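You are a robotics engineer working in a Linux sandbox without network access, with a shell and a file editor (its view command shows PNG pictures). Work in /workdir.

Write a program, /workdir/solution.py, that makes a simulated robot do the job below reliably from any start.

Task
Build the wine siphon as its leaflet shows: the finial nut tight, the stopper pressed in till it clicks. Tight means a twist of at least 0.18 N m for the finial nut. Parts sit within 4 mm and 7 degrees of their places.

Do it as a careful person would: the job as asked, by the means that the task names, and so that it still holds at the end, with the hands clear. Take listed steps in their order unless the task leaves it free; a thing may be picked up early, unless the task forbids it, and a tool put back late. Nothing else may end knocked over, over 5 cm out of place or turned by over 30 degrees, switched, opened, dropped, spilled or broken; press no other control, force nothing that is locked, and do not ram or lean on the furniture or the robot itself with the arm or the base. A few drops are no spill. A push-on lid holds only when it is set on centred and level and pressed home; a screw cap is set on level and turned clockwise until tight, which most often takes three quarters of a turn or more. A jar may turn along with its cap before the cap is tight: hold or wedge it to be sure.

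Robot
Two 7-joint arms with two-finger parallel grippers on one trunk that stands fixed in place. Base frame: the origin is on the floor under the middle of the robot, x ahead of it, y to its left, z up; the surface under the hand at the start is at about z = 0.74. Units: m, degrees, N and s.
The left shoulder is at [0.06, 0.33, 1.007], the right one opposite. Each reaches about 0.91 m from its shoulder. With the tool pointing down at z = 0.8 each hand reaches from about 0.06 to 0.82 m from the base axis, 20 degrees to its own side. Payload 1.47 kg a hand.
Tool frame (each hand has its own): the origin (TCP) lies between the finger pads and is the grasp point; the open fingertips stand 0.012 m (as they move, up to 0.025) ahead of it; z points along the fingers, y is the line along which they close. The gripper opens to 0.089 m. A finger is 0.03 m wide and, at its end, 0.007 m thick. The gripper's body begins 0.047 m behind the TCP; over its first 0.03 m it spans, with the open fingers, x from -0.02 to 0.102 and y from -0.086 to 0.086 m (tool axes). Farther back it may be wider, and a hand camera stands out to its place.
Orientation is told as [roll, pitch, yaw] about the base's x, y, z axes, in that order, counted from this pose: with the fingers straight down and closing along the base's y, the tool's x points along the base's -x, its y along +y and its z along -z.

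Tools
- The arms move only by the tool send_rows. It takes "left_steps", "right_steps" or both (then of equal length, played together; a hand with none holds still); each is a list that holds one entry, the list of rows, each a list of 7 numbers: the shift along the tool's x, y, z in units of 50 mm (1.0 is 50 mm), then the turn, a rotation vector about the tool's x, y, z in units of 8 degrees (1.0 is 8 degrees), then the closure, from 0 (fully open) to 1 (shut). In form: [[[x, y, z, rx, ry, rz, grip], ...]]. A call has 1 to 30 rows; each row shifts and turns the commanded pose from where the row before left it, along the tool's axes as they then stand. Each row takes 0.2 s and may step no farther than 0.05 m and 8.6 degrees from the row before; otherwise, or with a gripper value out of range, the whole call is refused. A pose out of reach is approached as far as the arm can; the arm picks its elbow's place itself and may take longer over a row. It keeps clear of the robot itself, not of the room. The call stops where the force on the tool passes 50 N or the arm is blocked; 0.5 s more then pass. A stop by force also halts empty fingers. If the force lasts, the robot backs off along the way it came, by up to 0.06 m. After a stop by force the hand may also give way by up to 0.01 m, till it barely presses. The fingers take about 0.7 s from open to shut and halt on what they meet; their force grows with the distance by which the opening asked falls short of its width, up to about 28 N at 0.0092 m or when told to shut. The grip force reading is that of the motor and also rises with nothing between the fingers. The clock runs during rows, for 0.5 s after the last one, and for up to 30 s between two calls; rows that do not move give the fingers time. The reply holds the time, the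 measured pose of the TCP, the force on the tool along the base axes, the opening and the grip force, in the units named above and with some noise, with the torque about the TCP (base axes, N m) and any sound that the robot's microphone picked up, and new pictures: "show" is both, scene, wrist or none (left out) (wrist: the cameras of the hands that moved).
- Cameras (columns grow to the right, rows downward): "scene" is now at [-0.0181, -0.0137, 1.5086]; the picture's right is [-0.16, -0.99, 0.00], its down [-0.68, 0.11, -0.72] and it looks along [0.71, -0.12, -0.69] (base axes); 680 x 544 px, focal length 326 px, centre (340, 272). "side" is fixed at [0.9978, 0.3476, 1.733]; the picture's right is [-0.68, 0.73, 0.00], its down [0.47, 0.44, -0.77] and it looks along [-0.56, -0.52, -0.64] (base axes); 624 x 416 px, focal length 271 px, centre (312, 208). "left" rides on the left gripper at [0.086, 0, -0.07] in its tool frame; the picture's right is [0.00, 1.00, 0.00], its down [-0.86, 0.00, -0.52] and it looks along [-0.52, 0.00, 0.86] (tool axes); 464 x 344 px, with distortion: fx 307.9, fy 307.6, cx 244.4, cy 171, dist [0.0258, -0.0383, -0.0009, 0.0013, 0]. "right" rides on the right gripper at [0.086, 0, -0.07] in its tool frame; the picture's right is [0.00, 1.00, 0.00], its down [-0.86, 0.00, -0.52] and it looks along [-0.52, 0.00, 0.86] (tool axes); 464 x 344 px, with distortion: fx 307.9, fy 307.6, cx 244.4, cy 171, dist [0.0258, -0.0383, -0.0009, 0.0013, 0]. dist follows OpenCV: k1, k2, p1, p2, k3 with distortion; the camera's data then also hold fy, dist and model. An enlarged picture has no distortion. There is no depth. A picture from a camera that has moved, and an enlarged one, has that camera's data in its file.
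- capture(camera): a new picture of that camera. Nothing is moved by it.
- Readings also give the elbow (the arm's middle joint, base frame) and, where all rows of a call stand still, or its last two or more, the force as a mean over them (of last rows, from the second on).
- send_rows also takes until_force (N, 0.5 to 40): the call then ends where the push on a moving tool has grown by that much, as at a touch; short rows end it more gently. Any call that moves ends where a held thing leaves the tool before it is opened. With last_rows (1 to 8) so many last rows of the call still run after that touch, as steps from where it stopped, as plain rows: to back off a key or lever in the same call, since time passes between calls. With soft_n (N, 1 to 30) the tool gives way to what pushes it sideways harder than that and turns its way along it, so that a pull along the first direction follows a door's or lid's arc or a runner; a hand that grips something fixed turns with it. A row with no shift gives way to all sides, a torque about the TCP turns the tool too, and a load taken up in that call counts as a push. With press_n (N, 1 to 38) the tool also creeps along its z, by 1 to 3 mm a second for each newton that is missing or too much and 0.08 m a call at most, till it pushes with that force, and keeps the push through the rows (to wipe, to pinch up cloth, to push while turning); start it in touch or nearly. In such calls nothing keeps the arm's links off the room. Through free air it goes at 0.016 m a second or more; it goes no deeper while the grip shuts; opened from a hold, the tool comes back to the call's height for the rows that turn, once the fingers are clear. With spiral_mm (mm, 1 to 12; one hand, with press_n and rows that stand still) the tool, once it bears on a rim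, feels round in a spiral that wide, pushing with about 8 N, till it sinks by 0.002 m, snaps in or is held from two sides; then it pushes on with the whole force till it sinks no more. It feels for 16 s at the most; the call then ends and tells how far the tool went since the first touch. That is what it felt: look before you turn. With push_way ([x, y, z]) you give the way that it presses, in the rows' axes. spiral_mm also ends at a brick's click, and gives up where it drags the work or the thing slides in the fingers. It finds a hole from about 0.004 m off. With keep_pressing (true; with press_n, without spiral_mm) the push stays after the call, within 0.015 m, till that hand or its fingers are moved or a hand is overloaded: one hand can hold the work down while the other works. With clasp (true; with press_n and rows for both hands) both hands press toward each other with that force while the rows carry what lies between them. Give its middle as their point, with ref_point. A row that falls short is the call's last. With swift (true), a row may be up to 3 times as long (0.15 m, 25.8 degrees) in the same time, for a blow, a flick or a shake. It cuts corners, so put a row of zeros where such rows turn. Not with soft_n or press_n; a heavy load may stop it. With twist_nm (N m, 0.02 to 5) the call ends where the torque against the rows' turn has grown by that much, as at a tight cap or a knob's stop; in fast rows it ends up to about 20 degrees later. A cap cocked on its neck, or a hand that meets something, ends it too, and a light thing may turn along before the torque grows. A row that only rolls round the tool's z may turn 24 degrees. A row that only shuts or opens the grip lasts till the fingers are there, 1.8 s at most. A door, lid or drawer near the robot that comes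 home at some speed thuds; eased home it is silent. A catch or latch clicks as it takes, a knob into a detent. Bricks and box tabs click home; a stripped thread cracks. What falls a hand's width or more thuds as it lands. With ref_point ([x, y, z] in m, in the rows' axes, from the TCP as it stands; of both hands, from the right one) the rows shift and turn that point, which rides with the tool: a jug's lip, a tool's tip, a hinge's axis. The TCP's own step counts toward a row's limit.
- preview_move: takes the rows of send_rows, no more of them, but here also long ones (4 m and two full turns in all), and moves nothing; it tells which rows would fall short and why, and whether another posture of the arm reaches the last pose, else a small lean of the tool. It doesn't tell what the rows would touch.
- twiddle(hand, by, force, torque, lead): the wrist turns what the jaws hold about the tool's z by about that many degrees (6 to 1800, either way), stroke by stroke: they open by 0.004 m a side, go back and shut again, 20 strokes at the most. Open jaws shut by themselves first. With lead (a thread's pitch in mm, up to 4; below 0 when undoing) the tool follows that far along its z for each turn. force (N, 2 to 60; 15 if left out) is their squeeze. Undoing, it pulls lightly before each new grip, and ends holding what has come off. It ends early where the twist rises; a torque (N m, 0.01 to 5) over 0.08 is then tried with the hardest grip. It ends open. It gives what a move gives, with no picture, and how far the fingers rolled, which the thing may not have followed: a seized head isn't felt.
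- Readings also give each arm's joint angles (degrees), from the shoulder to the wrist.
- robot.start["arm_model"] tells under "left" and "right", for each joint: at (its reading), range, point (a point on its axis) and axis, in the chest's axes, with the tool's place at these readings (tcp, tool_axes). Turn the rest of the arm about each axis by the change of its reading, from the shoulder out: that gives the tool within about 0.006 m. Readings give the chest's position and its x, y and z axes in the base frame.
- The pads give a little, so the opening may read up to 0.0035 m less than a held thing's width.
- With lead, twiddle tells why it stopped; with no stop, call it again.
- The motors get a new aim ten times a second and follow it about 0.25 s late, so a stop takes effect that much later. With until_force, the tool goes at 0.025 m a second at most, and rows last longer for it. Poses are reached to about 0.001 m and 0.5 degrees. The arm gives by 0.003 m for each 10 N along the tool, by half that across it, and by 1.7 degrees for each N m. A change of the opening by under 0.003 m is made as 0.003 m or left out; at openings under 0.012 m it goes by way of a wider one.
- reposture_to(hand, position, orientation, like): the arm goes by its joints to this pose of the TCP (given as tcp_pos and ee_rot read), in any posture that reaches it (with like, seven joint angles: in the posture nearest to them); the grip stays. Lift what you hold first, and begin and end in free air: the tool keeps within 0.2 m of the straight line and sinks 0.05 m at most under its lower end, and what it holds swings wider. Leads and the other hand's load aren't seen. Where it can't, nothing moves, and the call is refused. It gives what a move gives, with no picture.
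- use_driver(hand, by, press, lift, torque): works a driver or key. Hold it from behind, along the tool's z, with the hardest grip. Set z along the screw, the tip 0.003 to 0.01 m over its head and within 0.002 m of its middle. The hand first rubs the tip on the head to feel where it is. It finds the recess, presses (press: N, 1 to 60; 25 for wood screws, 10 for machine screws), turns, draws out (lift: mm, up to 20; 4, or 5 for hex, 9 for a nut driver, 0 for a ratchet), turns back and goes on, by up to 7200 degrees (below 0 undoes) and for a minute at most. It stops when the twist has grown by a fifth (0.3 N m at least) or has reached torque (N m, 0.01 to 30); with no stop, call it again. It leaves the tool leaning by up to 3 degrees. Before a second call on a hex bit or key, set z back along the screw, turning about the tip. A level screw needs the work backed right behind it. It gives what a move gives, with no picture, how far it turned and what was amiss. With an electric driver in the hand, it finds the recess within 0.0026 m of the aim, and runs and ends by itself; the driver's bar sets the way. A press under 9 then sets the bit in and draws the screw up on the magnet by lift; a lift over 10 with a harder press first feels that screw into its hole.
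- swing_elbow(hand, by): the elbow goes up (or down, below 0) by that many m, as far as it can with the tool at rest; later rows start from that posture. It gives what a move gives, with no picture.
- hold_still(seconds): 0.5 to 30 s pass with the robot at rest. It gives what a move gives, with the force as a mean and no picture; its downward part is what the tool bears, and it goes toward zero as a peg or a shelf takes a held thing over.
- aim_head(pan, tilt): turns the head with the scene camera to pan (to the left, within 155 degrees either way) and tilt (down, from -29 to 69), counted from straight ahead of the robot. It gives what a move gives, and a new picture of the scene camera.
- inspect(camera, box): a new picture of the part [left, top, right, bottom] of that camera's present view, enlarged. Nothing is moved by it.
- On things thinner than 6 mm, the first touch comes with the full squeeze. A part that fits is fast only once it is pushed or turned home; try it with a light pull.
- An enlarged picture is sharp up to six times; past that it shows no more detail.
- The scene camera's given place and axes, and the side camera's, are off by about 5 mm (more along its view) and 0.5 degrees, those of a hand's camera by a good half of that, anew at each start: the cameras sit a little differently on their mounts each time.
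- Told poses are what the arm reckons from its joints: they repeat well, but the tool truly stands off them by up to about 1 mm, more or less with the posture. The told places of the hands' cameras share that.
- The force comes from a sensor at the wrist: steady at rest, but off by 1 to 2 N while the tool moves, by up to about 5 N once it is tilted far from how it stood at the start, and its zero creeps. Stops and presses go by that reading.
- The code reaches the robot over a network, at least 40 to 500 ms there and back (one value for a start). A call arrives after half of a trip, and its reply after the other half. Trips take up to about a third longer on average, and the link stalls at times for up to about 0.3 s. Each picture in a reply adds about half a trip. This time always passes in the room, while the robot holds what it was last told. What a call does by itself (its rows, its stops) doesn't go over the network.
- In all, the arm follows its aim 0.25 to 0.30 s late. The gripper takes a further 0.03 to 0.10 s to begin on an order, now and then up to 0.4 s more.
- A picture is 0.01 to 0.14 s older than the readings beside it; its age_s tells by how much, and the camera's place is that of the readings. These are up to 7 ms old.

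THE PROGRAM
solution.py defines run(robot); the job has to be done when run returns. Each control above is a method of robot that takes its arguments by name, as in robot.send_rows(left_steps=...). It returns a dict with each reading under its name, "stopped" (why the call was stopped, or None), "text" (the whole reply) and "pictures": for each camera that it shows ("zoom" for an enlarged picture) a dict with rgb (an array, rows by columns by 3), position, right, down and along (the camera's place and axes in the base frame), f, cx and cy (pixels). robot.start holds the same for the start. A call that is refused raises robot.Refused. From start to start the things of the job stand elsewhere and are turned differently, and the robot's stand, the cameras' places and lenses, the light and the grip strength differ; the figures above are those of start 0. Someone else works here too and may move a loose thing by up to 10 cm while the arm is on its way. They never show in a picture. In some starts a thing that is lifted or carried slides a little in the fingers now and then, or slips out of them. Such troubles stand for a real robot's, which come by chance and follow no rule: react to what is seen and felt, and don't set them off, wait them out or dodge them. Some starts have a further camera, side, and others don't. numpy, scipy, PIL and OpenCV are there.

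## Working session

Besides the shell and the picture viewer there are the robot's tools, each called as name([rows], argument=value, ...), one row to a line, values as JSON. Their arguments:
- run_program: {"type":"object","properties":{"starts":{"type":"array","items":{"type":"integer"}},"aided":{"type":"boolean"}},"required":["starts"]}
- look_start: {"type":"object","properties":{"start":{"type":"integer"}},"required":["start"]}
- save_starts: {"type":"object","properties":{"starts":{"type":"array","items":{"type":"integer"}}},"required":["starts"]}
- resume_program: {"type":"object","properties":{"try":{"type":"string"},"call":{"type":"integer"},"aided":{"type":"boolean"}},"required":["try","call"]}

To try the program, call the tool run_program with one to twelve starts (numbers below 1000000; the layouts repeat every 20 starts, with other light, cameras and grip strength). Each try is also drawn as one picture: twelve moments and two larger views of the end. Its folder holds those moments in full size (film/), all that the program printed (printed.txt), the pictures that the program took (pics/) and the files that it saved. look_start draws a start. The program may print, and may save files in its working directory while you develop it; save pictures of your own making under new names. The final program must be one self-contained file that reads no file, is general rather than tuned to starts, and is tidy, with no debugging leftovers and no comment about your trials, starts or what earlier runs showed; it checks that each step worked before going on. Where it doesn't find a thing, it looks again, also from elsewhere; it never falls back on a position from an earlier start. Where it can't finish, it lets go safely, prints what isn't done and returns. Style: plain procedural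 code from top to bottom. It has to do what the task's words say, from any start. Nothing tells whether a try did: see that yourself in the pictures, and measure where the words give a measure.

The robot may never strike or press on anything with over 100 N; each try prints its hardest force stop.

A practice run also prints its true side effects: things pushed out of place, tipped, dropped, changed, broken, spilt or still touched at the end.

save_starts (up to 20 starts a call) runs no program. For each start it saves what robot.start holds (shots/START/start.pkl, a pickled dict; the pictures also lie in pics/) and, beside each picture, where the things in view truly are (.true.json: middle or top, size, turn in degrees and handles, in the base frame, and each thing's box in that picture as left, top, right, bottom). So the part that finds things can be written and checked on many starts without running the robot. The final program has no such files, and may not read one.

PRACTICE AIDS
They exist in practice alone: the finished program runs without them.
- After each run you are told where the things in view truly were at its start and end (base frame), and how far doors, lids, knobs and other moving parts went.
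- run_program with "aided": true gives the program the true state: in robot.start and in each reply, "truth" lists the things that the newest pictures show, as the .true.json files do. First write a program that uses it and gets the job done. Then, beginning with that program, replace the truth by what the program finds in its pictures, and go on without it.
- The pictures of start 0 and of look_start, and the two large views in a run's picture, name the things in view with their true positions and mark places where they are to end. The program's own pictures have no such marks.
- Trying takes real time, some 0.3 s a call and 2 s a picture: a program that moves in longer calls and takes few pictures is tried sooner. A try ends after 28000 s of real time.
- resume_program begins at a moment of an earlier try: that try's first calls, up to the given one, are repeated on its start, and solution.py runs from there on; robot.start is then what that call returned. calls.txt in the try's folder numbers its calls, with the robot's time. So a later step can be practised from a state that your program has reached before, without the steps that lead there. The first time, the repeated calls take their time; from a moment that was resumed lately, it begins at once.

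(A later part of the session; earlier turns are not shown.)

```bash
cd /workdir/dev/src; cat 20_vision.py
```

```text
# ---------------------------------------------------------------- measuring in pictures

def softened(rgb):
    return cv2.GaussianBlur(np.sqrt(rgb.astype(np.float32) + 8) * 16, (0, 0), 0.9)


def edge_field(image):
    """For each pixel the doubled direction across an edge, at length 1 on a clear one."""
    gx, gy = (cv2.Sobel(image, cv2.CV_32F, *order, scale=1 / 8) for order in ((1, 0), (0, 1)))
    field = np.dstack([(gx * gx - gy * gy).sum(axis=2), 2 * (gx * gy).sum(axis=2)])
    return field / (cv2.dilate(np.linalg.norm(field, axis=2), np.ones((5, 5))) + 12)[..., None]


def view_of(picture, hand, tool, gap):
    camera = pose(picture['position'], np.column_stack([picture['right'], picture['down'], picture['along']]))
    image = softened(picture['rgb'])
    return dict(camera=camera @ ARMS[hand]['mount'], f=picture['f'], image=image, field=edge_field(image),
                centre=np.array([picture['cx'], picture['cy']]) - 0.5, rgb=picture['rgb'], hand=hand, tool=tool,
                fingers=carry(tool, finger_mesh(gap)[1]))


def project(view, points):
    inside = (np.asarray(points) - view['camera'][:3, 3]) @ view['camera'][:3, :3]
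    return inside[..., :2] / np.maximum(inside[..., 2:], 1e-3) * view['f'] + view['centre']


def in_frame(view, pixels):
    return np.all((pixels > 4) & (pixels < np.array(view['rgb'].shape[1::-1]) - 5), axis=-1)


def read_off(image, pixels):
    return cv2.remap(image, pixels.astype(np.float32), None, cv2.INTER_LINEAR)


def hidden(points, faces, eye):
    a, b, c = (faces[:, k] - eye for k in range(3))
    normals = np.cross(b - a, c - a)
    depths = (normals * a).sum(axis=1)
    front = depths < -1e-14
    a, b, c, rays = a[front], b[front], c[front], points - eye
    inside = (rays @ np.cross(a, b).T <= 0) & (rays @ np.cross(b, c).T <= 0) & (rays @ np.cross(c, a).T <= 0)
    return (inside & (depths[front] > rays @ normals[front].T * 0.995)).any(axis=1)


def outline_points(mesh, eye, spacing, others, creases=True):
    """Points on the edges of a mesh that show from eye, and the edges' directions there."""
    edges, faces = mesh
    towards = eye - (edges[:, 0] + edges[:, 1]) / 2
    first, second = ((towards * edges[:, k]).sum(axis=1) > 0 for k in (2, 3))
    sharp = creases & ((edges[:, 2] * edges[:, 3]).sum(axis=1) < 0.8)
    edges = edges[(first != second) | (sharp & first & second)]
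    lengths = np.linalg.norm(edges[:, 1] - edges[:, 0], axis=1)
    ends = np.cumsum(lengths)
    spacing = max(spacing, ends[-1] / 600)
    wanted = np.arange(spacing / 2, ends[-1], spacing)
    which = np.searchsorted(ends, wanted)
    directions = (edges[which, 1] - edges[which, 0]) / lengths[which, None]
    points = edges[which, 1] - directions * (ends[which] - wanted)[:, None]
    shown = ~hidden(points, np.concatenate([faces, *others]), eye)
    return points[shown], directions[shown]


def expected_edges(view, mesh, frame, others, creases):
    """Where a mesh's edges fall in a view, their normals, and how they shift as the frame moves or grows."""
    eye = view['camera'][:3, 3]
    spacing = 3 * np.linalg.norm(frame[:3, 3] - eye) / view['f']
    points, directions = outline_points(mesh, eye, spacing, [*others, view['fingers']], creases)
    kept = in_frame(view, project(view, points))
    points, directions = points[kept], directions[kept]
    pixels = project(view, points)
    normals = (project(view, points + 1e-4 * directions) - pixels) @ [[0, 1], [-1, 0]]
    normals /= np.linalg.norm(normals, axis=1, keepdims=True) + 1e-12
    motions = [axis / 1000 for axis in frame[:3, :3].T]
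    motions += [np.cross(axis, points - frame[:3, 3]) * math.radians(1) for axis in frame[:3, :3].T]
    motions += [(points - frame[:3, 3]) / 100]
    shifts = np.stack([(project(view, points + 0.01 * m) - pixels) * 100 for m in motions])
    return pixels, normals, shifts


def doubled(normals):
    return np.stack([normals[:, 0] ** 2 - normals[:, 1] ** 2, 2 * normals[:, 0] * normals[:, 1]], axis=1)


def best_offset(sights, spread):
    """A coarse search within the spread for the offset that lays most edges on edges."""
    parents = np.zeros((1, 6))
    for blur, scale, count in ((2.5, 1, 1200), (1.3, 0.22, 800), (1.0, 0.07, 300)):
        trials = parents[RANDOM.integers(len(parents), size=count)] + RANDOM.normal(size=(count, 6)) * scale
        trials[:len(parents)] = parents
        score, used = 0, 0
        for view, (pixels, normals, shifts) in sights:
            some = slice(None, None, 1 + len(pixels) // 120)
            moved = pixels[some] + np.tensordot(trials * spread, shifts[:6, some], 1)
            field = cv2.GaussianBlur(view['field'], (0, 0), blur) * (0.6 + 0.6 * blur)
            score = score + (read_off(field, moved) * doubled(normals[some])).sum(axis=(1, 2))
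            used += len(pixels[some])
        score = score / used - 0.004 * (trials ** 2 * (spread > 0)).sum(axis=1)
        parents = trials[np.argsort(-score)[:12]]
    return parents[0] * spread


def edge_misses(view, pixels, normals, reach):
    """How far along each normal the nearest clear edge lies, how strong it is, and how much it brightens."""
    steps = np.arange(-reach - 2, reach + 2.1, 0.5)
    line = pixels[:, None] + steps[:, None] * normals[:, None]
    aside = (normals @ [[0, 1], [-1, 0]])[:, None]
    profile = sum(read_off(view['image'], line + k * aside) for k in (-1.5, 0, 1.5)) / 3
    slope = np.linalg.norm(profile[:, 4:] - profile[:, :-4], axis=2) / 2
    before, here, after = slope[:, :-2], slope[:, 1:-1], slope[:, 2:]
    merit = np.sqrt(here) * np.exp(-(steps[3:-3] / reach) ** 2) * ((here >= before) & (here > after))
    at = np.arange(len(pixels)), merit.argmax(axis=1)
    between = 0.25 * (before[at] - after[at]) / np.minimum(before[at] - 2 * here[at] + after[at], -1e-6)
    behind, ahead = (profile[at[0], at[1] + k].sum(axis=1) for k in (0, 6))
    return (steps[3:-3][at[1]] + np.clip(between, -0.5, 0.5), here[at] * (merit[at] > 0),
            (ahead - behind) / (ahead + behind + 1))


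def fit(views, mesh, guess, spread, others=(), frame=None, creases=True, size=0.015):
    """The pose near guess at which the mesh's edges lie on those in the views, and the share that do.

    spread is how far it may be off: three shifts (mm) and three turns (degrees) in the frame's axes.
    The mesh's size may be off by the share size, and bright areas may bleed into dark ones.
    """
    spread = np.array([*spread, size * 100], float)
    frame = pose(guess[:3, 3]) if frame is None else frame
    offset, where, share = np.zeros(7), guess, 0.0
    for reach in (None, 3.5, 2.5, 2):
        middle = pose(carry(frame, offset[:3] / 1000), frame[:3, :3])
        there = placed(mesh, where)
        there[0][:, :2] += (there[0][:, :2] - middle[:3, 3]) * offset[6] / 100
        there[1][:] += (there[1] - middle[:3, 3]) * offset[6] / 100
        sights = [(view, expected_edges(view, there, middle, others, creases)) for view in views]
        sights = [sight for sight in sights if len(sight[1][0]) >= 12]
        if not sights:
            return guess, 0.0
        if reach is None:
            offset[:6] = best_offset(sights, spread[:6])
        else:
            rows, misses, weights, clear = [], [], [], []
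            for view, (pixels, normals, shifts) in sights:
                miss, strength, rise = edge_misses(view, pixels, normals, reach)
                rows.append(np.column_stack([(shifts * normals).sum(axis=2).T * spread, 0.5 * rise]))
                misses.append(miss + 0.7 * rise)
                weights.append(strength ** 2 / (strength ** 2 + 16) * min(1, 60 / len(miss)))
                agrees = read_off(view['field'], (pixels + miss[:, None] * normals)[None])[0] * doubled(normals)
                clear.append(np.clip(agrees.sum(axis=1) * 2, 0, 1))
            rows, misses, weights = np.vstack(rows), np.concatenate(misses), np.concatenate(weights)
            step, pull = np.zeros(8), np.r_[offset / np.maximum(spread, 1e-9), 0]
            for _ in range(6):
                trust = 2 * weights / (1 + ((misses - rows @ step) / (0.3 * reach)) ** 2)
                step = np.linalg.solve(rows.T * trust @ rows + np.eye(8), rows.T @ (trust * misses) - pull)
            share = float(np.mean(np.concatenate(clear) * np.exp(-((misses - rows @ step) / 1.6) ** 2)))
            offset = offset + step[:7] * spread
        where = frame @ pose(offset[:3] / 1000, turn(*offset[3:6])) @ np.linalg.inv(frame) @ guess
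    return where, share


def shift_camera(hand, views, by):
    ARMS[hand]['mount'] = ARMS[hand]['mount'] @ by
    for view in views:
        view['camera'] = view['camera'] @ by


def calibrate(hand, views):
    """Corrects the told place of a hand's camera by where its open fingers show in the views."""
    seen = [dict(view, camera=np.linalg.inv(view['tool']) @ view['camera'], fingers=np.zeros((0, 3, 3)))
            for view in views]
    camera = seen[0]['camera']
    fits = [fit(seen, finger_mesh(WIDEST, False), pose(camera[:3, 2] * depth), (2.5, 2.5, 4, 0.15, 0.15, 0.15),
                frame=camera, creases=False, size=0) for depth in (-0.006, 0, 0.006)]
    found, share = max(fits, key=lambda result: result[1])
    if share > 0.45:
        shift_camera(hand, views, np.linalg.inv(camera) @ np.linalg.inv(found) @ camera)
    note('mount', hand, round(share, 2), (ARMS[hand]['mount'][:3, 3] * 1000).round(1))
```

```bash
cd /workdir/dev/src; cat 25_find.py
```

```text
# ---------------------------------------------------------------- finding things on the table

CELL = 0.002
GRID = (432, 720)
CORNER = np.array([0.1, -0.8])
CELLS = np.stack(np.meshgrid(*map(np.arange, GRID), indexing='ij'), axis=2) * CELL + CORNER


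def disc(radius):
    return cv2.getStructuringElement(cv2.MORPH_ELLIPSE, (2 * radius + 1, 2 * radius + 1))


def grown(mask, radius):
    return cv2.dilate(mask.astype(np.uint8), disc(radius)) > 0


def painted(shape, triangles):
    mask = np.zeros(shape, np.uint8)
    for triangle in np.clip(triangles, -3000, 3000).round().astype(np.int32):
        cv2.fillConvexPoly(mask, triangle, 1)
    return mask


def footprint(mesh):
    """The cells under a mesh, its holes included."""
    mask = painted(GRID, ((mesh[1][..., :2] - CORNER) / CELL)[..., ::-1])
    outlines, _ = cv2.findContours(mask, cv2.RETR_EXTERNAL, cv2.CHAIN_APPROX_SIMPLE)
    return cv2.drawContours(mask, outlines, -1, 1, -1) > 0


def from_above(view, level, left_out=()):
    """The view laid flat on a level over the table, and the cells that it shows past what is left out."""
    eye, height = view['camera'][:3, 3], TABLE + level
    lens = np.array([[view['f'], 0, view['centre'][0]], [0, view['f'], view['centre'][1]], [0, 0, 1]])
    warp = lens @ view['camera'][:3, :3].T @ np.column_stack([[0, CELL, 0], [CELL, 0, 0], [*CORNER, height] - eye])
    covered = painted(view['rgb'].shape[:2], project(view, np.concatenate([view['fingers'], *left_out])))
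    clear = cv2.erode(255 - 255 * covered, disc(5), borderValue=0)
    smooth = cv2.GaussianBlur(view['image'], (0, 0), max(0.3, 0.4 * CELL * view['f'] / (eye[2] - height) - 0.5))
    image, shown = (cv2.warpPerspective(layer, warp, GRID[::-1], flags=cv2.INTER_LINEAR | cv2.WARP_INVERSE_MAP)
                    for layer in (smooth, clear))
    near = np.hypot(*(CELLS - eye[:2]).T).T < 1.7 * (eye[2] - height)
    return np.maximum(image, 1), (shown > 250) & near


def edge_map(views, level):
    total, count = np.zeros((*GRID, 2), np.float32), np.full(GRID, 0.5, np.float32)
    for view in views:
        image, shown = from_above(view, level)
        total += edge_field(image) * shown[..., None]
        count += shown
    return cv2.GaussianBlur(total / count[..., None], (0, 0), 0.7)


def tint(image):
    return np.log(image[..., ::2] / image[..., 1:2])


def wood_tint(views):
    """The tint of the table's top, as it shows around the foot."""
    plate = footprint(placed(SHAPES['foot'], PLACES['foot']))
    around = grown(plate, 25) & ~grown(plate, 10)
    flat = [from_above(view, 0) for view in views]
    return np.median(np.concatenate([tint(image[shown & around]) for image, shown in flat]), axis=0)


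def bare_wood(views):
    """The cells where some view shows the table's top: smooth, wide and of its tint."""
    bare = np.zeros(GRID, bool)
    for view in views:
        image, shown = from_above(view, 0)
        slope = sum((cv2.Sobel(image, cv2.CV_32F, *order, scale=1 / 8) ** 2).sum(axis=2) for order in ((1, 0), (0, 1)))
        calm, tints, wood = shown & (slope < 90), tint(cv2.blur(image, (3, 3))), STATE['wood']
        for _ in range(3):
            alike = calm & (np.linalg.norm(tints - wood, axis=2) < 0.05)
            wood = np.median(tints[alike], axis=0) if alike.any() else wood
        alike = cv2.morphologyEx(alike.astype(np.uint8), cv2.MORPH_OPEN, disc(1))
        _, labels, stats, _ = cv2.connectedComponentsWithStats(alike, connectivity=4)
        bare |= (labels > 0) & (stats[labels, cv2.CC_STAT_AREA] > 500)
    return bare


def proposals(views, mesh, period, region, bare=None):
    """Likely poses of a mesh that stands on the table: its outline shows, with bare wood around it."""
    points, directions = outline_points(mesh, np.array([0.001, 0.002, 5]), CELL / 2, [])
    flat = abs(directions[:, 2]) < 0.5
    level = np.median(points[flat, 2])
    kept = flat & (abs(points[:, 2] - level) < 0.0055)
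    layers = [(edge_map(views, level).view(np.complex64)[..., 0], points[kept] @ [1, 1j, 0],
               (directions[kept] @ [1, 1j, 0]) ** 2 / kept.sum(), 2)]
    if bare is not None:
        under = footprint(placed(mesh, pose([0.5, 0, 0])))
        around = grown(under, 12) & ~grown(under, 6)
        weights = 0.2 * around / around.sum() - 0.2 * under / under.sum()
        layers.append((bare.astype(np.float32), CELLS[weights != 0] @ [1, 1j] - 0.5, weights[weights != 0], 0))
    spectra = [fft.fft2(layer[0]) for layer in layers]
    best, best_yaw = np.full(GRID, -1, np.float32), np.zeros(GRID)
    for yaw in np.arange(0, math.radians(period or 1), 0.006 / abs(points[:, :2]).max()):
        product = 0
        for spectrum, (_, places, weights, spin) in zip(spectra, layers):
            template = np.zeros(GRID, np.complex64)
            at = np.round(places * np.exp(1j * yaw) / -CELL)
            np.add.at(template, (at.real.astype(int), at.imag.astype(int)), weights * np.exp(1j * spin * yaw))
            product = product + spectrum * fft.fft2(template)
        score = fft.ifft2(product).real
        best_yaw[score > best] = math.degrees(yaw)
        best = np.maximum(best, score)
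    best[~region] = -1
    found = []
    for _ in range(3):
        cell = np.unravel_index(best.argmax(), GRID)
        found.append((pose([*CELLS[cell], TABLE], turn(z=best_yaw[cell])), best[cell]))
        cv2.circle(best, (int(cell[1]), int(cell[0])), 10, -1, -1)
    return found


def best_views(views, mesh, count=4):
    """The views that show most of the mesh from nearest."""
    points = mesh[0][:, 0]
    merits = []
    for view in views:
        eye = view['camera'][:3, 3]
        shown = (in_frame(view, project(view, points)) & ~hidden(points, view['fingers'], eye)).mean()
        merits.append((shown > 0.4) * shown ** 2 / np.linalg.norm(points.mean(axis=0) - eye))
    return [views[k] for k in np.argsort(merits)[::-1][:count] if merits[k] > 0]


def colour_miss(views, name, mesh):
    """How far the colour inside the mesh's outline lies outside of what the part shows."""
    if name not in TINTS:
        return 0
    misses = []
    for view in views:
        inside, fingers = (painted(view['rgb'].shape[:2], project(view, faces)) for faces in (mesh[1], view['fingers']))
        if (inside > fingers).any():
            shade = np.median(tint(view['image'][inside > fingers]), axis=0) - STATE['wood']
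            misses.append(np.linalg.norm(shade - TINTS[name][:2]) - TINTS[name][2])
    return max(0, min(misses, default=0))


def scenery(*without):
    return [placed(SHAPES[name], where) for name, where in PLACES.items() if name not in without]


def with_riders(name):
    """The shape of a thing together with the parts that it carries."""
    return joined(SHAPES[name], *(placed(SHAPES[part], np.linalg.inv(PLACES[name]) @ PLACES[part])
                                  for part in RIDERS.get(name, ())))


def record(name, where):
    for part in RIDERS.get(name, ()):
        PLACES[part] = where @ np.linalg.inv(PLACES[name]) @ PLACES[part]
    PLACES[name] = where


def unlist(name):
    for riders in RIDERS.values():
        riders[:] = [part for part in riders if part != name]


def find(name, views, bare, region=True, least=0.3):
    """Searches the views for a thing on the table, in each way that it can rest, and records its place."""
    others = scenery(name, *RIDERS.get(name, ()))
    region = np.broadcast_to(region, GRID) & ~grown(sum(map(footprint, others), np.zeros(GRID)), 2)
    results = []
    for rest in RESTS.get(name, [pose()]):
        shape = placed(with_riders(name), rest)
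        period = PERIODS.get(name, 0) if abs(rest[2, 2]) > 0.9 else 360
        for guess, score in proposals(views, shape, period, region, bare):
            for flip in range(0, max(period, 1), 180):
                start = guess @ pose(axes=turn(z=flip))
                near = best_views(views, placed(shape, start))
                spread = (3, 3, 0, 0, 0, (period > 0) * 0.3 / abs(shape[1][..., :2]).max())
                where, share = fit(near, shape, start, spread, [mesh[1] for mesh in others])
                share -= 2 * colour_miss(near, name, placed(shape, where))
                results.append((share + score, share, where @ rest))
    _, share, where = max(results, key=lambda result: result[0])
    note('find', name, [np.round(r[:2], 2).tolist() for r in sorted(results, key=lambda r: -r[0])[:3]], where[:3, 3].round(4))
    if share > least:
        record(name, where)
        unlist(name)
    return share > least


def calibrate_depth(hand, views):
    """Slides a hand's camera along its axis until the things that it shows stand on the table."""
    views, slides = [view for view in views if view['hand'] == hand], []
    for name in ('foot', 'holder', 'cork', 'arm', 'leaf', 'dish'):
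        others = [mesh[1] for mesh in scenery(name)]
        for view in best_views(views, placed(SHAPES[name], PLACES[name])):
            where, share = fit([view], SHAPES[name], PLACES[name], (4, 4, 5, 0.3, 0.3, 1), others, size=0)
            slides += [(TABLE - where[2, 3]) / view['camera'][2, 2]] * (share > 0.5) * (2 if name == 'foot' else 1)
    shift_camera(hand, views, pose([0, 0, np.median([0, *slides])]))
    note('depth', hand, (np.sort(slides) * 1000).round(1))


# ---------------------------------------------------------------- finding a part that has fallen

VOXEL = 0.003
TILE = 72       # the width in voxels of the patch that is searched at a time
TILES = [(x, y) for x in (0.37, 0.55, 0.73) for y in np.arange(-0.63, 0.64, 0.18)]


def middle_of(name):
    return (SHAPES[name][1].min(axis=(0, 1)) + SHAPES[name][1].max(axis=(0, 1))) / 2


def resting(name, axes):
    """The pose of a part that is turned so, with its middle over the origin and its lowest point at height 0."""
    return pose([*(axes @ -middle_of(name))[:2], -(SHAPES[name][1] @ axes[2]).min()], axes)


def attitudes(name):
    """Ways in which a part may lie, so close together that its outline changes little from one to the next."""
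    step = min(15, math.degrees(0.02 / np.ptp(SHAPES[name][1], axis=(0, 1)).max()))
    if name in DROOPS:
        leans = [turn(), *(turn(z=way) @ turn(y=14) @ turn(z=-way) for way in range(0, 360, 60))]
        leans += [turn(x=180, y=0) @ turn(y=-tilt) for tilt in (0, 10)] * (name == 'leaf')
        return [turn(z=yaw) @ lean for yaw in np.arange(0, 360, step) for lean in leans]
    return [turn(z=yaw) @ turn(y=tilt) for tilt in np.arange(0, 115 if name in TOPPLING else 181, 90 / round(90 / step))
            for yaw in np.arange(0, 360, step / max(math.sin(math.radians(tilt)), 0.01))]


def new_edges(view, known):
    """The view's edge field without the fingers and without the edges of known things."""
    unknown = 1 - painted(view['rgb'].shape[:2], project(view, view['fingers']))
    for mesh in known:
        for pixel in project(view, outline_points(mesh, view['camera'][:3, 3], 0.002, [])[0]).clip(-9, 9999):
            cv2.circle(unknown, pixel.round().astype(int).tolist(), 2, 0, -1)
    return 2 * cv2.GaussianBlur(view['field'] * unknown[..., None], (0, 0), 2)


def fallen_proposals(name, views, place):
    """Likely poses of a part around a place, on the table or on what stands there, with their scores."""
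    reach = math.ceil(np.linalg.norm(SHAPES[name][1] - middle_of(name), axis=2).max() / VOXEL) + 1
    steps = (np.arange(TILE + 2 * reach) - TILE // 2 - reach) * VOXEL
    ground = np.stack(np.meshgrid(steps, steps, indexing='ij'), axis=2) + place
    spots = ground[reach:-reach, reach:-reach]
    support = cv2.dilate(height_map(name)[0], disc(reach))[cells_under(spots.reshape(-1, 2))].reshape(TILE, TILE)
    levels = np.arange(0, support.max() + 0.005, 3 * VOXEL)
    prior = -0.02 * (levels > 0)[:, None, None] - (levels[:, None, None] > support + 0.005)
    volumes = []
    for view in views:
        field = new_edges(view, scenery(name))
        volume = np.stack([read_off(field, project(view, np.dstack([ground, np.full(ground.shape[:2], height)])))
                           for height in TABLE + VOXEL * np.arange(3 * len(levels) + 2 * reach)])
        volumes.append(sliding_window_view(volume.view(np.complex64)[..., 0], (3 * len(levels), TILE, TILE))[..., ::3, :, :])
    found = []
    for axes in attitudes(name):
        where, score = pose([*place, TABLE]) @ resting(name, axes), prior
        mesh = placed(SHAPES[name], where)
        for view, volume in zip(views, volumes):
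            points, directions = outline_points(mesh, view['camera'][:3, 3], reach * VOXEL / 6, [])
            along = (project(view, points + 1e-4 * directions) - project(view, points)) @ [1, -1j]
            x, y, z = (np.round((points - [*place, TABLE]) / VOXEL).astype(int) + [reach, reach, 0]).T
            weights = (-np.exp(2j * np.angle(along)) / (len(views) * len(points) + 20)).astype(np.complex64)
            score = score + np.tensordot(weights, volume[z, x, y], 1).real
        level, *cell = np.unravel_index(score.argmax(), score.shape)
        found.append((score.max(), pose([*(spots[tuple(cell)] - place), levels[level]]) @ where))
    return sorted(found, key=lambda proposal: -proposal[0])


def find_fallen(name, views, places, least, guesses=()):
    """Searches the views for a part near the places, however it lies, and records where it is."""
    guesses, results = [(0.2, guess) for guess in guesses], []
    for place in places:
        near = best_views(views, placed(SHAPES[name], pose([*place, TABLE])), 3)
        guesses += fallen_proposals(name, near, place)[:12] if near else []
    others = [mesh[1] for mesh in scenery(name)]
    for score, where in sorted(guesses, key=lambda guess: -guess[0])[:30]:
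        near = best_views(views, placed(SHAPES[name], where))
        for spread in ((3, 3, 4, 6, 6, 6), (1, 1, 2, 3, 3, 3)):
            where, share = fit(near, SHAPES[name], where, spread, others, pose(carry(where, middle_of(name))), size=0.007)
        results.append((share - 2 * colour_miss(near, name, placed(SHAPES[name], where)), score, where))
    share, _, where = max(results, key=lambda result: result[0] + 0.5 * result[1], default=(0, 0, None))
    note('fallen', name, [(round(float(r[0]), 2), round(float(r[1]), 2), carry(r[2], middle_of(name)).round(3).tolist(), round(angle_between(r[2][:3, 2], [0, 0, 1]))) for r in sorted(results, key=lambda r: -r[0] - 0.5 * r[1])[:2]])
    if share > least:
        over = carry(where, SHAPES[name][1])[..., 2].min() - TABLE
        PLACES[name] = pose([0, 0, -over * (over < 0.003)]) @ where
        unlist(name)
    return share > least


# ---------------------------------------------------------------- what stands in the way

def foreign_heights(views, bare):
    """Heights for all that is no part of the siphon, and the cells free of it. Deep things rise like leaflets."""
    known = np.concatenate([mesh[1] for mesh in scenery()])
    shown, past = (np.any([from_above(view, 0, left_out)[1] for view in views], axis=0) for left_out in ((), [known]))
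    front = np.median(bare.argmax(axis=0)[bare.any(axis=0)]).astype(int)
    left = GRID[1] - np.median(bare[front:front + 150, ::-1].argmax(axis=1)).astype(int)
    foreign = (~grown(bare, 1) & (past | ~shown) & ~grown(sum(map(footprint, scenery())), 4)).astype(np.uint8)
    foreign[:front], foreign[:, left:] = 0, 0
    foreign = cv2.morphologyEx(foreign, cv2.MORPH_OPEN, disc(4))
    foreign = cv2.morphologyEx(foreign, cv2.MORPH_CLOSE, np.ones((1, 41)))
    wide = cv2.morphologyEx(foreign, cv2.MORPH_OPEN, np.ones((1, 91)))
    foreign |= np.maximum.accumulate(wide, axis=0)
    depth = np.zeros(GRID, np.float32)
    for row in range(1, GRID[0]):
        depth[row] = (depth[row - 1] + CELL) * foreign[row]
    free = grown(bare | (sum(map(footprint, scenery())) > 0), 5) & (foreign == 0)
    return np.clip(2.7 * depth, 0.055, 0.28) * foreign, free


def height_map(*without):
    """How high things stand over the table: with a narrow, a middling and a wide margin around them."""
    heights = np.zeros(GRID, np.float32)
    faces = np.concatenate([mesh[1] for mesh in scenery(*without)])
    faces = faces[np.cross(faces[:, 1] - faces[:, 0], faces[:, 2] - faces[:, 0])[:, 2] > 0]
    for face in faces[np.argsort(faces[..., 2].max(axis=1))]:
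        corners = ((face[:, :2] - CORNER) / CELL)[:, ::-1].round().astype(np.int32)
        cv2.fillConvexPoly(heights, corners, face[:, 2].max() - TABLE)
    return [cv2.dilate(np.maximum(heights, STATE['foreign']), disc(radius)) for radius in (1, 4, 10)]


def cells_under(points):
    return tuple(np.clip(((points[:, :2] - CORNER) / CELL).round().astype(int), 0, np.array(GRID) - 1).T)


def clearance(heights, points):
    return float((points[:, 2] - TABLE - heights[cells_under(points)]).min())


def box_points(spacing, *limits):
    """Points on the faces of a box, and of its mirror image across the gap. Given in mm, kept in m."""
    axes = [np.linspace(low, high, math.ceil((high - low) / spacing) + 1) for low, high in limits]
    points = np.stack(np.meshgrid(*axes), axis=3).reshape(-1, 3)
    points = points[((points == points.min(axis=0)) | (points == points.max(axis=0))).any(axis=1)]
    return np.vstack([points, points * [1, -1, 1]]) / 1000


def hand_points(gap):
    """The fingers and the rest of the hand, as points in the tool's frame."""
    tip, inside = finger_reach(gap) * 1000, gap * 500
    fingers = [box_points(5, (-15.5, 15.5), (inside, inside + 7), (tip - 40, tip)),
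               box_points(5, (-8, 8), (inside + 7, inside + 14), (-40, tip - 10))]
    body = [box_points(9, (-13, 13), (inside, inside + 42), (-65, tip - 48)),
            box_points(12, (-24, 34), (0, 54), (-110, -47)), box_points(12, (34, 110), (0, 20), (-100, -56)),
            box_points(14, (-58, 40), (0, 45), (-160, -84)), box_points(18, (-50, 50), (0, 50), (-290, -160))]
    return np.vstack(fingers), np.vstack(body)
```

```bash
cd /workdir/dev/src; cat 30_motion.py 40_plan.py
```

```text
# ---------------------------------------------------------------- moving the arms

def call(control, **arguments):
    try:
        STATE['reply'] = getattr(STATE['robot'], control)(**arguments)
    except STATE['robot'].Refused as refusal:
        raise Trouble(f'{control} was refused: {refusal}') from None
    STATE['heard'] += str(STATE['reply'].get('heard') or '')
    return STATE['reply']


def reading(hand, name):
    return np.array(STATE['reply'][f'{hand}_{name}'])


def measured_pose(hand):
    axes = Rotation.from_euler('xyz', reading(hand, 'ee_rot'), degrees=True).as_matrix()
    return pose(reading(hand, 'tcp_pos'), axes @ np.diag([-1.0, 1.0, -1.0]))


def shoulder(hand):
    return np.array([0.06, 0.33 * SIDE[hand], 1.007])


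def bearing(hand, place):
    return heading(np.asarray(place)[:3] - shoulder(hand))


def stance_of(tool, near_yaw):
    """The stance nearest to a tool pose, with its yaw counted on from near_yaw."""
    yaw = near_yaw + wrap(heading(tool[:3, 1]) - 90 - near_yaw)
    pitch = math.degrees(math.atan2(tool[:3, 2] @ turn(z=yaw)[:, 0], -tool[2, 2]))
    return np.array([*tool[:3, 3], yaw, pitch])


def adopt_measured(hand):
    """Goes on from where the hand is. The last joint tells how far its yaw is wound."""
    tool = measured_pose(hand)
    wound = SIDE[hand] * (reading(hand, 'joint angles')[6] + 160)
    ARMS[hand]['aim'], ARMS[hand]['stance'] = tool, stance_of(tool, bearing(hand, tool[:3, 3]) + wound)


def rows_through(start, stances, grip):
    rows = []
    for stance in stances:
        goal = tool_pose(stance)
        step = np.linalg.inv(start) @ goal
        spin = Rotation.from_matrix(step[:3, :3]).as_rotvec(degrees=True)
        rows.append([*(step[:3, 3] / 0.05).tolist(), *(spin / 8).tolist(), grip])
        start = goal
    return rows


def along_way(way, marks, wanted):
    return np.stack([np.interp(wanted, marks, column) for column in way.T], axis=1)


def follow(hand, way, pace=0.03, **options):
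    """Leads the hand through the stances, pace metres a row. Tells why it stopped, if it did."""
    arm = ARMS[hand]
    way = np.vstack([arm['stance'], way])
    legs = np.diff(way, axis=0)
    lengths = np.maximum(np.linalg.norm(legs[:, :3], axis=1) / pace, np.linalg.norm(legs[:, 3:], axis=1) / 7.5)
    marks = np.concatenate([[0], np.cumsum(lengths + 1e-6)])
    bounds = np.linspace(0, marks[-1], math.ceil(marks[-1] / 26) + 1)
    for begin, end in zip(bounds, bounds[1:]):
        count = math.ceil(end - begin) + 2
        speeds = np.minimum(1, np.minimum(np.arange(1, count + 1), np.arange(count, 0, -1)) / 2.5)
        stances = along_way(way, marks, begin + np.cumsum(speeds) / speeds.sum() * (end - begin))
        rows = rows_through(arm['aim'], [*stances, stances[-1], stances[-1]], arm['grip'])
        stopped = call('send_rows', **{hand + '_steps': [rows]}, **options)['stopped']
        if stopped:
            passed = along_way(way, marks, np.linspace(begin, end, 2000))
            nearest = passed[np.argmin(np.linalg.norm(passed[:, :3] - reading(hand, 'tcp_pos'), axis=1))]
            if "row's line" in stopped:
                arm['stance'], arm['aim'] = nearest, tool_pose(nearest)
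            else:
                adopt_measured(hand)
            return stopped
        arm['stance'], arm['aim'] = stances[-1], tool_pose(stances[-1])
    return None


def stance_error(hand, stance):
    return stance - stance_of(measured_pose(hand), stance[3])


def move(hand, way, pace=0.03):
    """A move through free air that has to arrive."""
    goal = np.atleast_2d(way)[-1]
    for _ in range(2):
        stopped = follow(hand, way, pace)
        if stopped:
            raise Trouble(f'the {hand} hand was stopped: {stopped}')
        error = stance_error(hand, goal)
        if np.linalg.norm(error[:3]) < 0.003 and np.linalg.norm(error[3:]) < 2:
            return
        call('hold_still', seconds=0.5)
        adopt_measured(hand)
        way = goal
    raise Trouble(f'the {hand} hand falls short of {np.round(goal, 3)}')


def set_grip(hand, gap):
    """Opens the fingers to gap, or shuts them with 0. Returns the opening that results."""
    ARMS[hand]['grip'] = float(np.clip(1 - gap / WIDEST, 0, 1))
    call('send_rows', **{hand + '_steps': [[[0, 0, 0, 0, 0, 0, ARMS[hand]['grip']]] * 2]})
    return float(reading(hand, 'finger_gap'))


# ---------------------------------------------------------------- planning

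FOREARM = np.array([(along, across, 0.17 * along - 0.06) for along in np.arange(-0.03, 0.28, 0.03)
                    for across in np.arange(-0.12, 0.13, 0.03) if abs(across) < 0.1 + 0.1 * along])


def wound_by(hand, stance):
    return SIDE[hand] * (stance[3] - bearing(hand, stance))


def strain(hand, stance):
    """0 for a stance well within the arm's range, 1 near its limit."""
    tool = tool_pose(stance)
    back = shoulder(hand) - carry(tool, [0, 0, -0.247])
    along = back @ tool[:3, 2]
    stretch = math.hypot(along, np.linalg.norm(back - along * tool[:3, 2]) - 0.076)
    across = max(-SIDE[hand] * stance[1], SIDE[hand] * back[1] - 0.33)
    return max(0, (stretch - 0.56) / 0.075, (0.25 - math.hypot(*back[:2])) / 0.08, (across - 0.12) / 0.09,
               (abs(wound_by(hand, stance) - 157) - 115) / 25)


def forearm_points(hand, tool):
    """Points under the wrist and under all ways that the forearm may take from there."""
    wrist = carry(tool, [0, 0, -0.247])
    back = shoulder(hand) - wrist
    inward = back - back @ tool[:3, 2] * tool[:3, 2]
    return carry(pose(wrist + 0.076 * inward / np.linalg.norm(inward), turn(z=heading(back))), FOREARM)


def room(hand, stance, maps, points):
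    """How far the hand could sink from a stance before its fingers, its body or the forearm came too near something."""
    tool = tool_pose(stance)
    return min(clearance(maps[0], carry(tool, points[0])), clearance(maps[1], carry(tool, points[1])) - 0.006,
               clearance(maps[2], forearm_points(hand, tool)))


def vantage(hand, stance, rise, leans=(1,)):
    """A stance over the given one, as high and as nearly upright as the arm's range and the room allow."""
    maps, points = height_map(ARMS[hand]['holds']), hand_points(WIDEST * (1 - ARMS[hand]['grip']))
    for lean, share in itertools.product(leans, (1, 0.7, 0.4)):
        above = raised(stance, rise * share) * [1, 1, 1, 1, lean]
        if strain(hand, above) <= 1 and room(hand, above, maps, points) > 0.005:
            break
    return above


def lacking(hand, stance, maps, points):
    """How far a stance has to be raised for the points and the forearm to pass well over everything."""
    tool = tool_pose(stance)
    return max(0, 0.02 - clearance(maps[2], np.vstack([carry(tool, points), forearm_points(hand, tool)])))


def route(hand, start, goal, maps, points):
    """Stances from start to goal that keep the points over everything and the arm in range, or None."""
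    def drawn_in(stance):
        reach = stance[:2] - shoulder(hand)[:2]
        return np.array([*(shoulder(hand)[:2] + reach * 0.45 / np.linalg.norm(reach)), *stance[2:]])

    limit = max(1, strain(hand, start), strain(hand, goal)) + 0.1
    for corners in ([start, goal], [start, drawn_in(start), drawn_in(goal), goal]):
        way = np.vstack([np.linspace(a, b, math.ceil(max(abs(b - a) / [0.012, 0.012, 0.03, 5, 4])) + 2)
                         for a, b in zip(corners, corners[1:])])
        way[:, 2] += [lacking(hand, stance, maps, points) for stance in way]
        way[:, 2] = np.minimum(np.maximum.accumulate(way[:, 2]), np.maximum.accumulate(way[::-1, 2])[::-1])
        if max(strain(hand, stance) for stance in way) <= limit:
            return np.vstack([way, goal])
    return None


def in_reach(hand, stances):
    """Asks the robot whether the hand can follow these stances from where it is."""
    way = np.vstack([ARMS[hand]['stance'], stances])
    marks = np.cumsum(np.r_[0, np.linalg.norm(np.diff(way, axis=0) / [1, 1, 1, 250, 100], axis=1) + 1e-6])
    rows = rows_through(ARMS[hand]['aim'], along_way(way, marks, np.linspace(0, marks[-1], 31)[1:]), ARMS[hand]['grip'])
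    try:
        text = STATE['robot'].preview_move(**{hand + '_steps': [rows]})['text']
    except STATE['robot'].Refused:
        return True
    if 'fall short' in text: note('preview', text[text.index('fall short'):][:200])
    return 'fall short' not in text


def grip_point(name):
    return np.array([GRIPS[name][0], 0, GRIPS[name][1]]) / 1000


def upright(where):
    return where[2, 2] > 0.7


def pad_spot(name, *holds):
    """The point of the tool that meets a part's grip point, with the pads' corners clear in each pose and pitch."""
    across, back = np.meshgrid(np.arange(-11, 11.1, 0.5), np.arange(0, 14, 0.25))
    merit = np.minimum(back, 0.35 * (15.5 - abs(across))) + 0.01 * back
    for where, pitch in holds:
        below = GRIPS[name][1] - GRIPS[name][2] if upright(where) else (carry(where, grip_point(name))[2] - TABLE) * 1000 - 2.5
        lean = math.radians(pitch)
        merit[15.5 * abs(math.sin(lean)) - across * math.sin(lean) + back * math.cos(lean) > below] = -1
    best = merit.argmax()
    spot = np.array([across.flat[best] / 1000, 0, finger_reach(GRIPS[name][3] / 1000) - back.flat[best] / 1000])
    return spot if merit.flat[best] > 1 else None


def stance_at(name, where, spot, yaw, pitch):
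    return np.array([*(carry(where, grip_point(name)) - tool_pose([0, 0, 0, yaw, pitch])[:3, :3] @ spot), yaw, pitch])


def facing(where):
    """The heading of a standing part's x axis, or of a lying part's bottom."""
    return heading(where[:3, 0] if upright(where) else -where[:3, 2])


def top_over_pads(name, where, stance):
    lowest = carry(tool_pose(stance), hand_points(GRIPS[name][3] / 1000)[0])[:, 2].min()
    return carry(where, SHAPES[name][1])[..., 2].max() - lowest


def seat_of(name):
    parent, mouth, depth = SEATS[name][:3]
    base = PLACES[parent] if parent == 'foot' or parent in RIDERS['foot'] else seat_of(parent)
    return pose(carry(base, np.array(mouth) / 1000) - [0, 0, depth / 1000],
                turn(z=facing(PLACES['foot']) + SEAT_YAWS.get(name, 0)))


def rate(hand, stance, maps, points, rise, stroke=0):
    """Winds a stance into the wrist's range and tells how awkward it is, with room to rise and to turn."""
    stance[3] += SIDE[hand] * (wrap(wound_by(hand, stance) - 157) + 157 - wound_by(hand, stance))
    effort = max(strain(hand, stance - [0, 0, 0, stroke, 0]), strain(hand, raised(stance, rise)))
    if effort > 1.13 or room(hand, stance, maps, points) < 0:
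        return math.inf, stance
    tight = clearance(maps[2], carry(tool_pose(stance), points[1])) < 0.015
    return effort ** 2 + 2 * (effort > 1) + 0.5 * tight + abs(wound_by(hand, stance) - 60) / 600, stance


def options(name, where, goal, maps):
    """Ways to take a part where it is and to set it at goal, best first: cost, hand, both stances, the pads' spot."""
    points = hand_points(GRIPS[name][4] / 1000)
    tipping, seating = upright(goal) and not upright(where), goal[2, 3] > TABLE + 0.015 and upright(goal)
    screwing = name == 'nut' and seating
    pitches = (0,) if screwing else (35, -55, 45, -45, 55, -35) if tipping else (0, 12, -12, 22, -22, 32, -32, 44, -44)
    step = {'arm': 180, 'leaf': 90, 'post': 90}.get(name, 15) if upright(where) else 180
    spins = range(0, 360, PERIODS.get(name, 15)) if upright(goal) else [0]
    rise = seating * SEATS[name][2] / 1000 + 0.03
    found = []
    for hand, pitch in itertools.product(SIDE, pitches):
        ends = {}
        for offset in range(0, 360, step):
            end_pitch = pitch + tipping * (90 if offset else -90)
            spot = pad_spot(name, (where, pitch), (goal, end_pitch)) if abs(end_pitch) <= 56 else None
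            if spot is None:
                continue
            first, grasp = rate(hand, stance_at(name, where, spot, facing(where) + offset, pitch), maps, points, 0.07)
            first += abs(pitch) / 30 + sum(0.3 + 0.3 * (abs(yaw - grasp[3]) < 40)
                                           for tried, yaw in STATE['failed'] if tried == hand)
            for turned in ((offset + spin) % 360 for spin in spins if first < math.inf):
                if turned not in ends:
                    release = stance_at(name, goal, spot, facing(goal) + turned, end_pitch)
                    ends[turned] = rate(hand, release, maps, points, rise, 100 * screwing)
                second, release = ends[turned]
                if second < math.inf:
                    found.append((first + second + abs(release[3] - grasp[3]) / 600, hand, grasp, release, spot))
    return sorted(found, key=lambda option: option[0])
```

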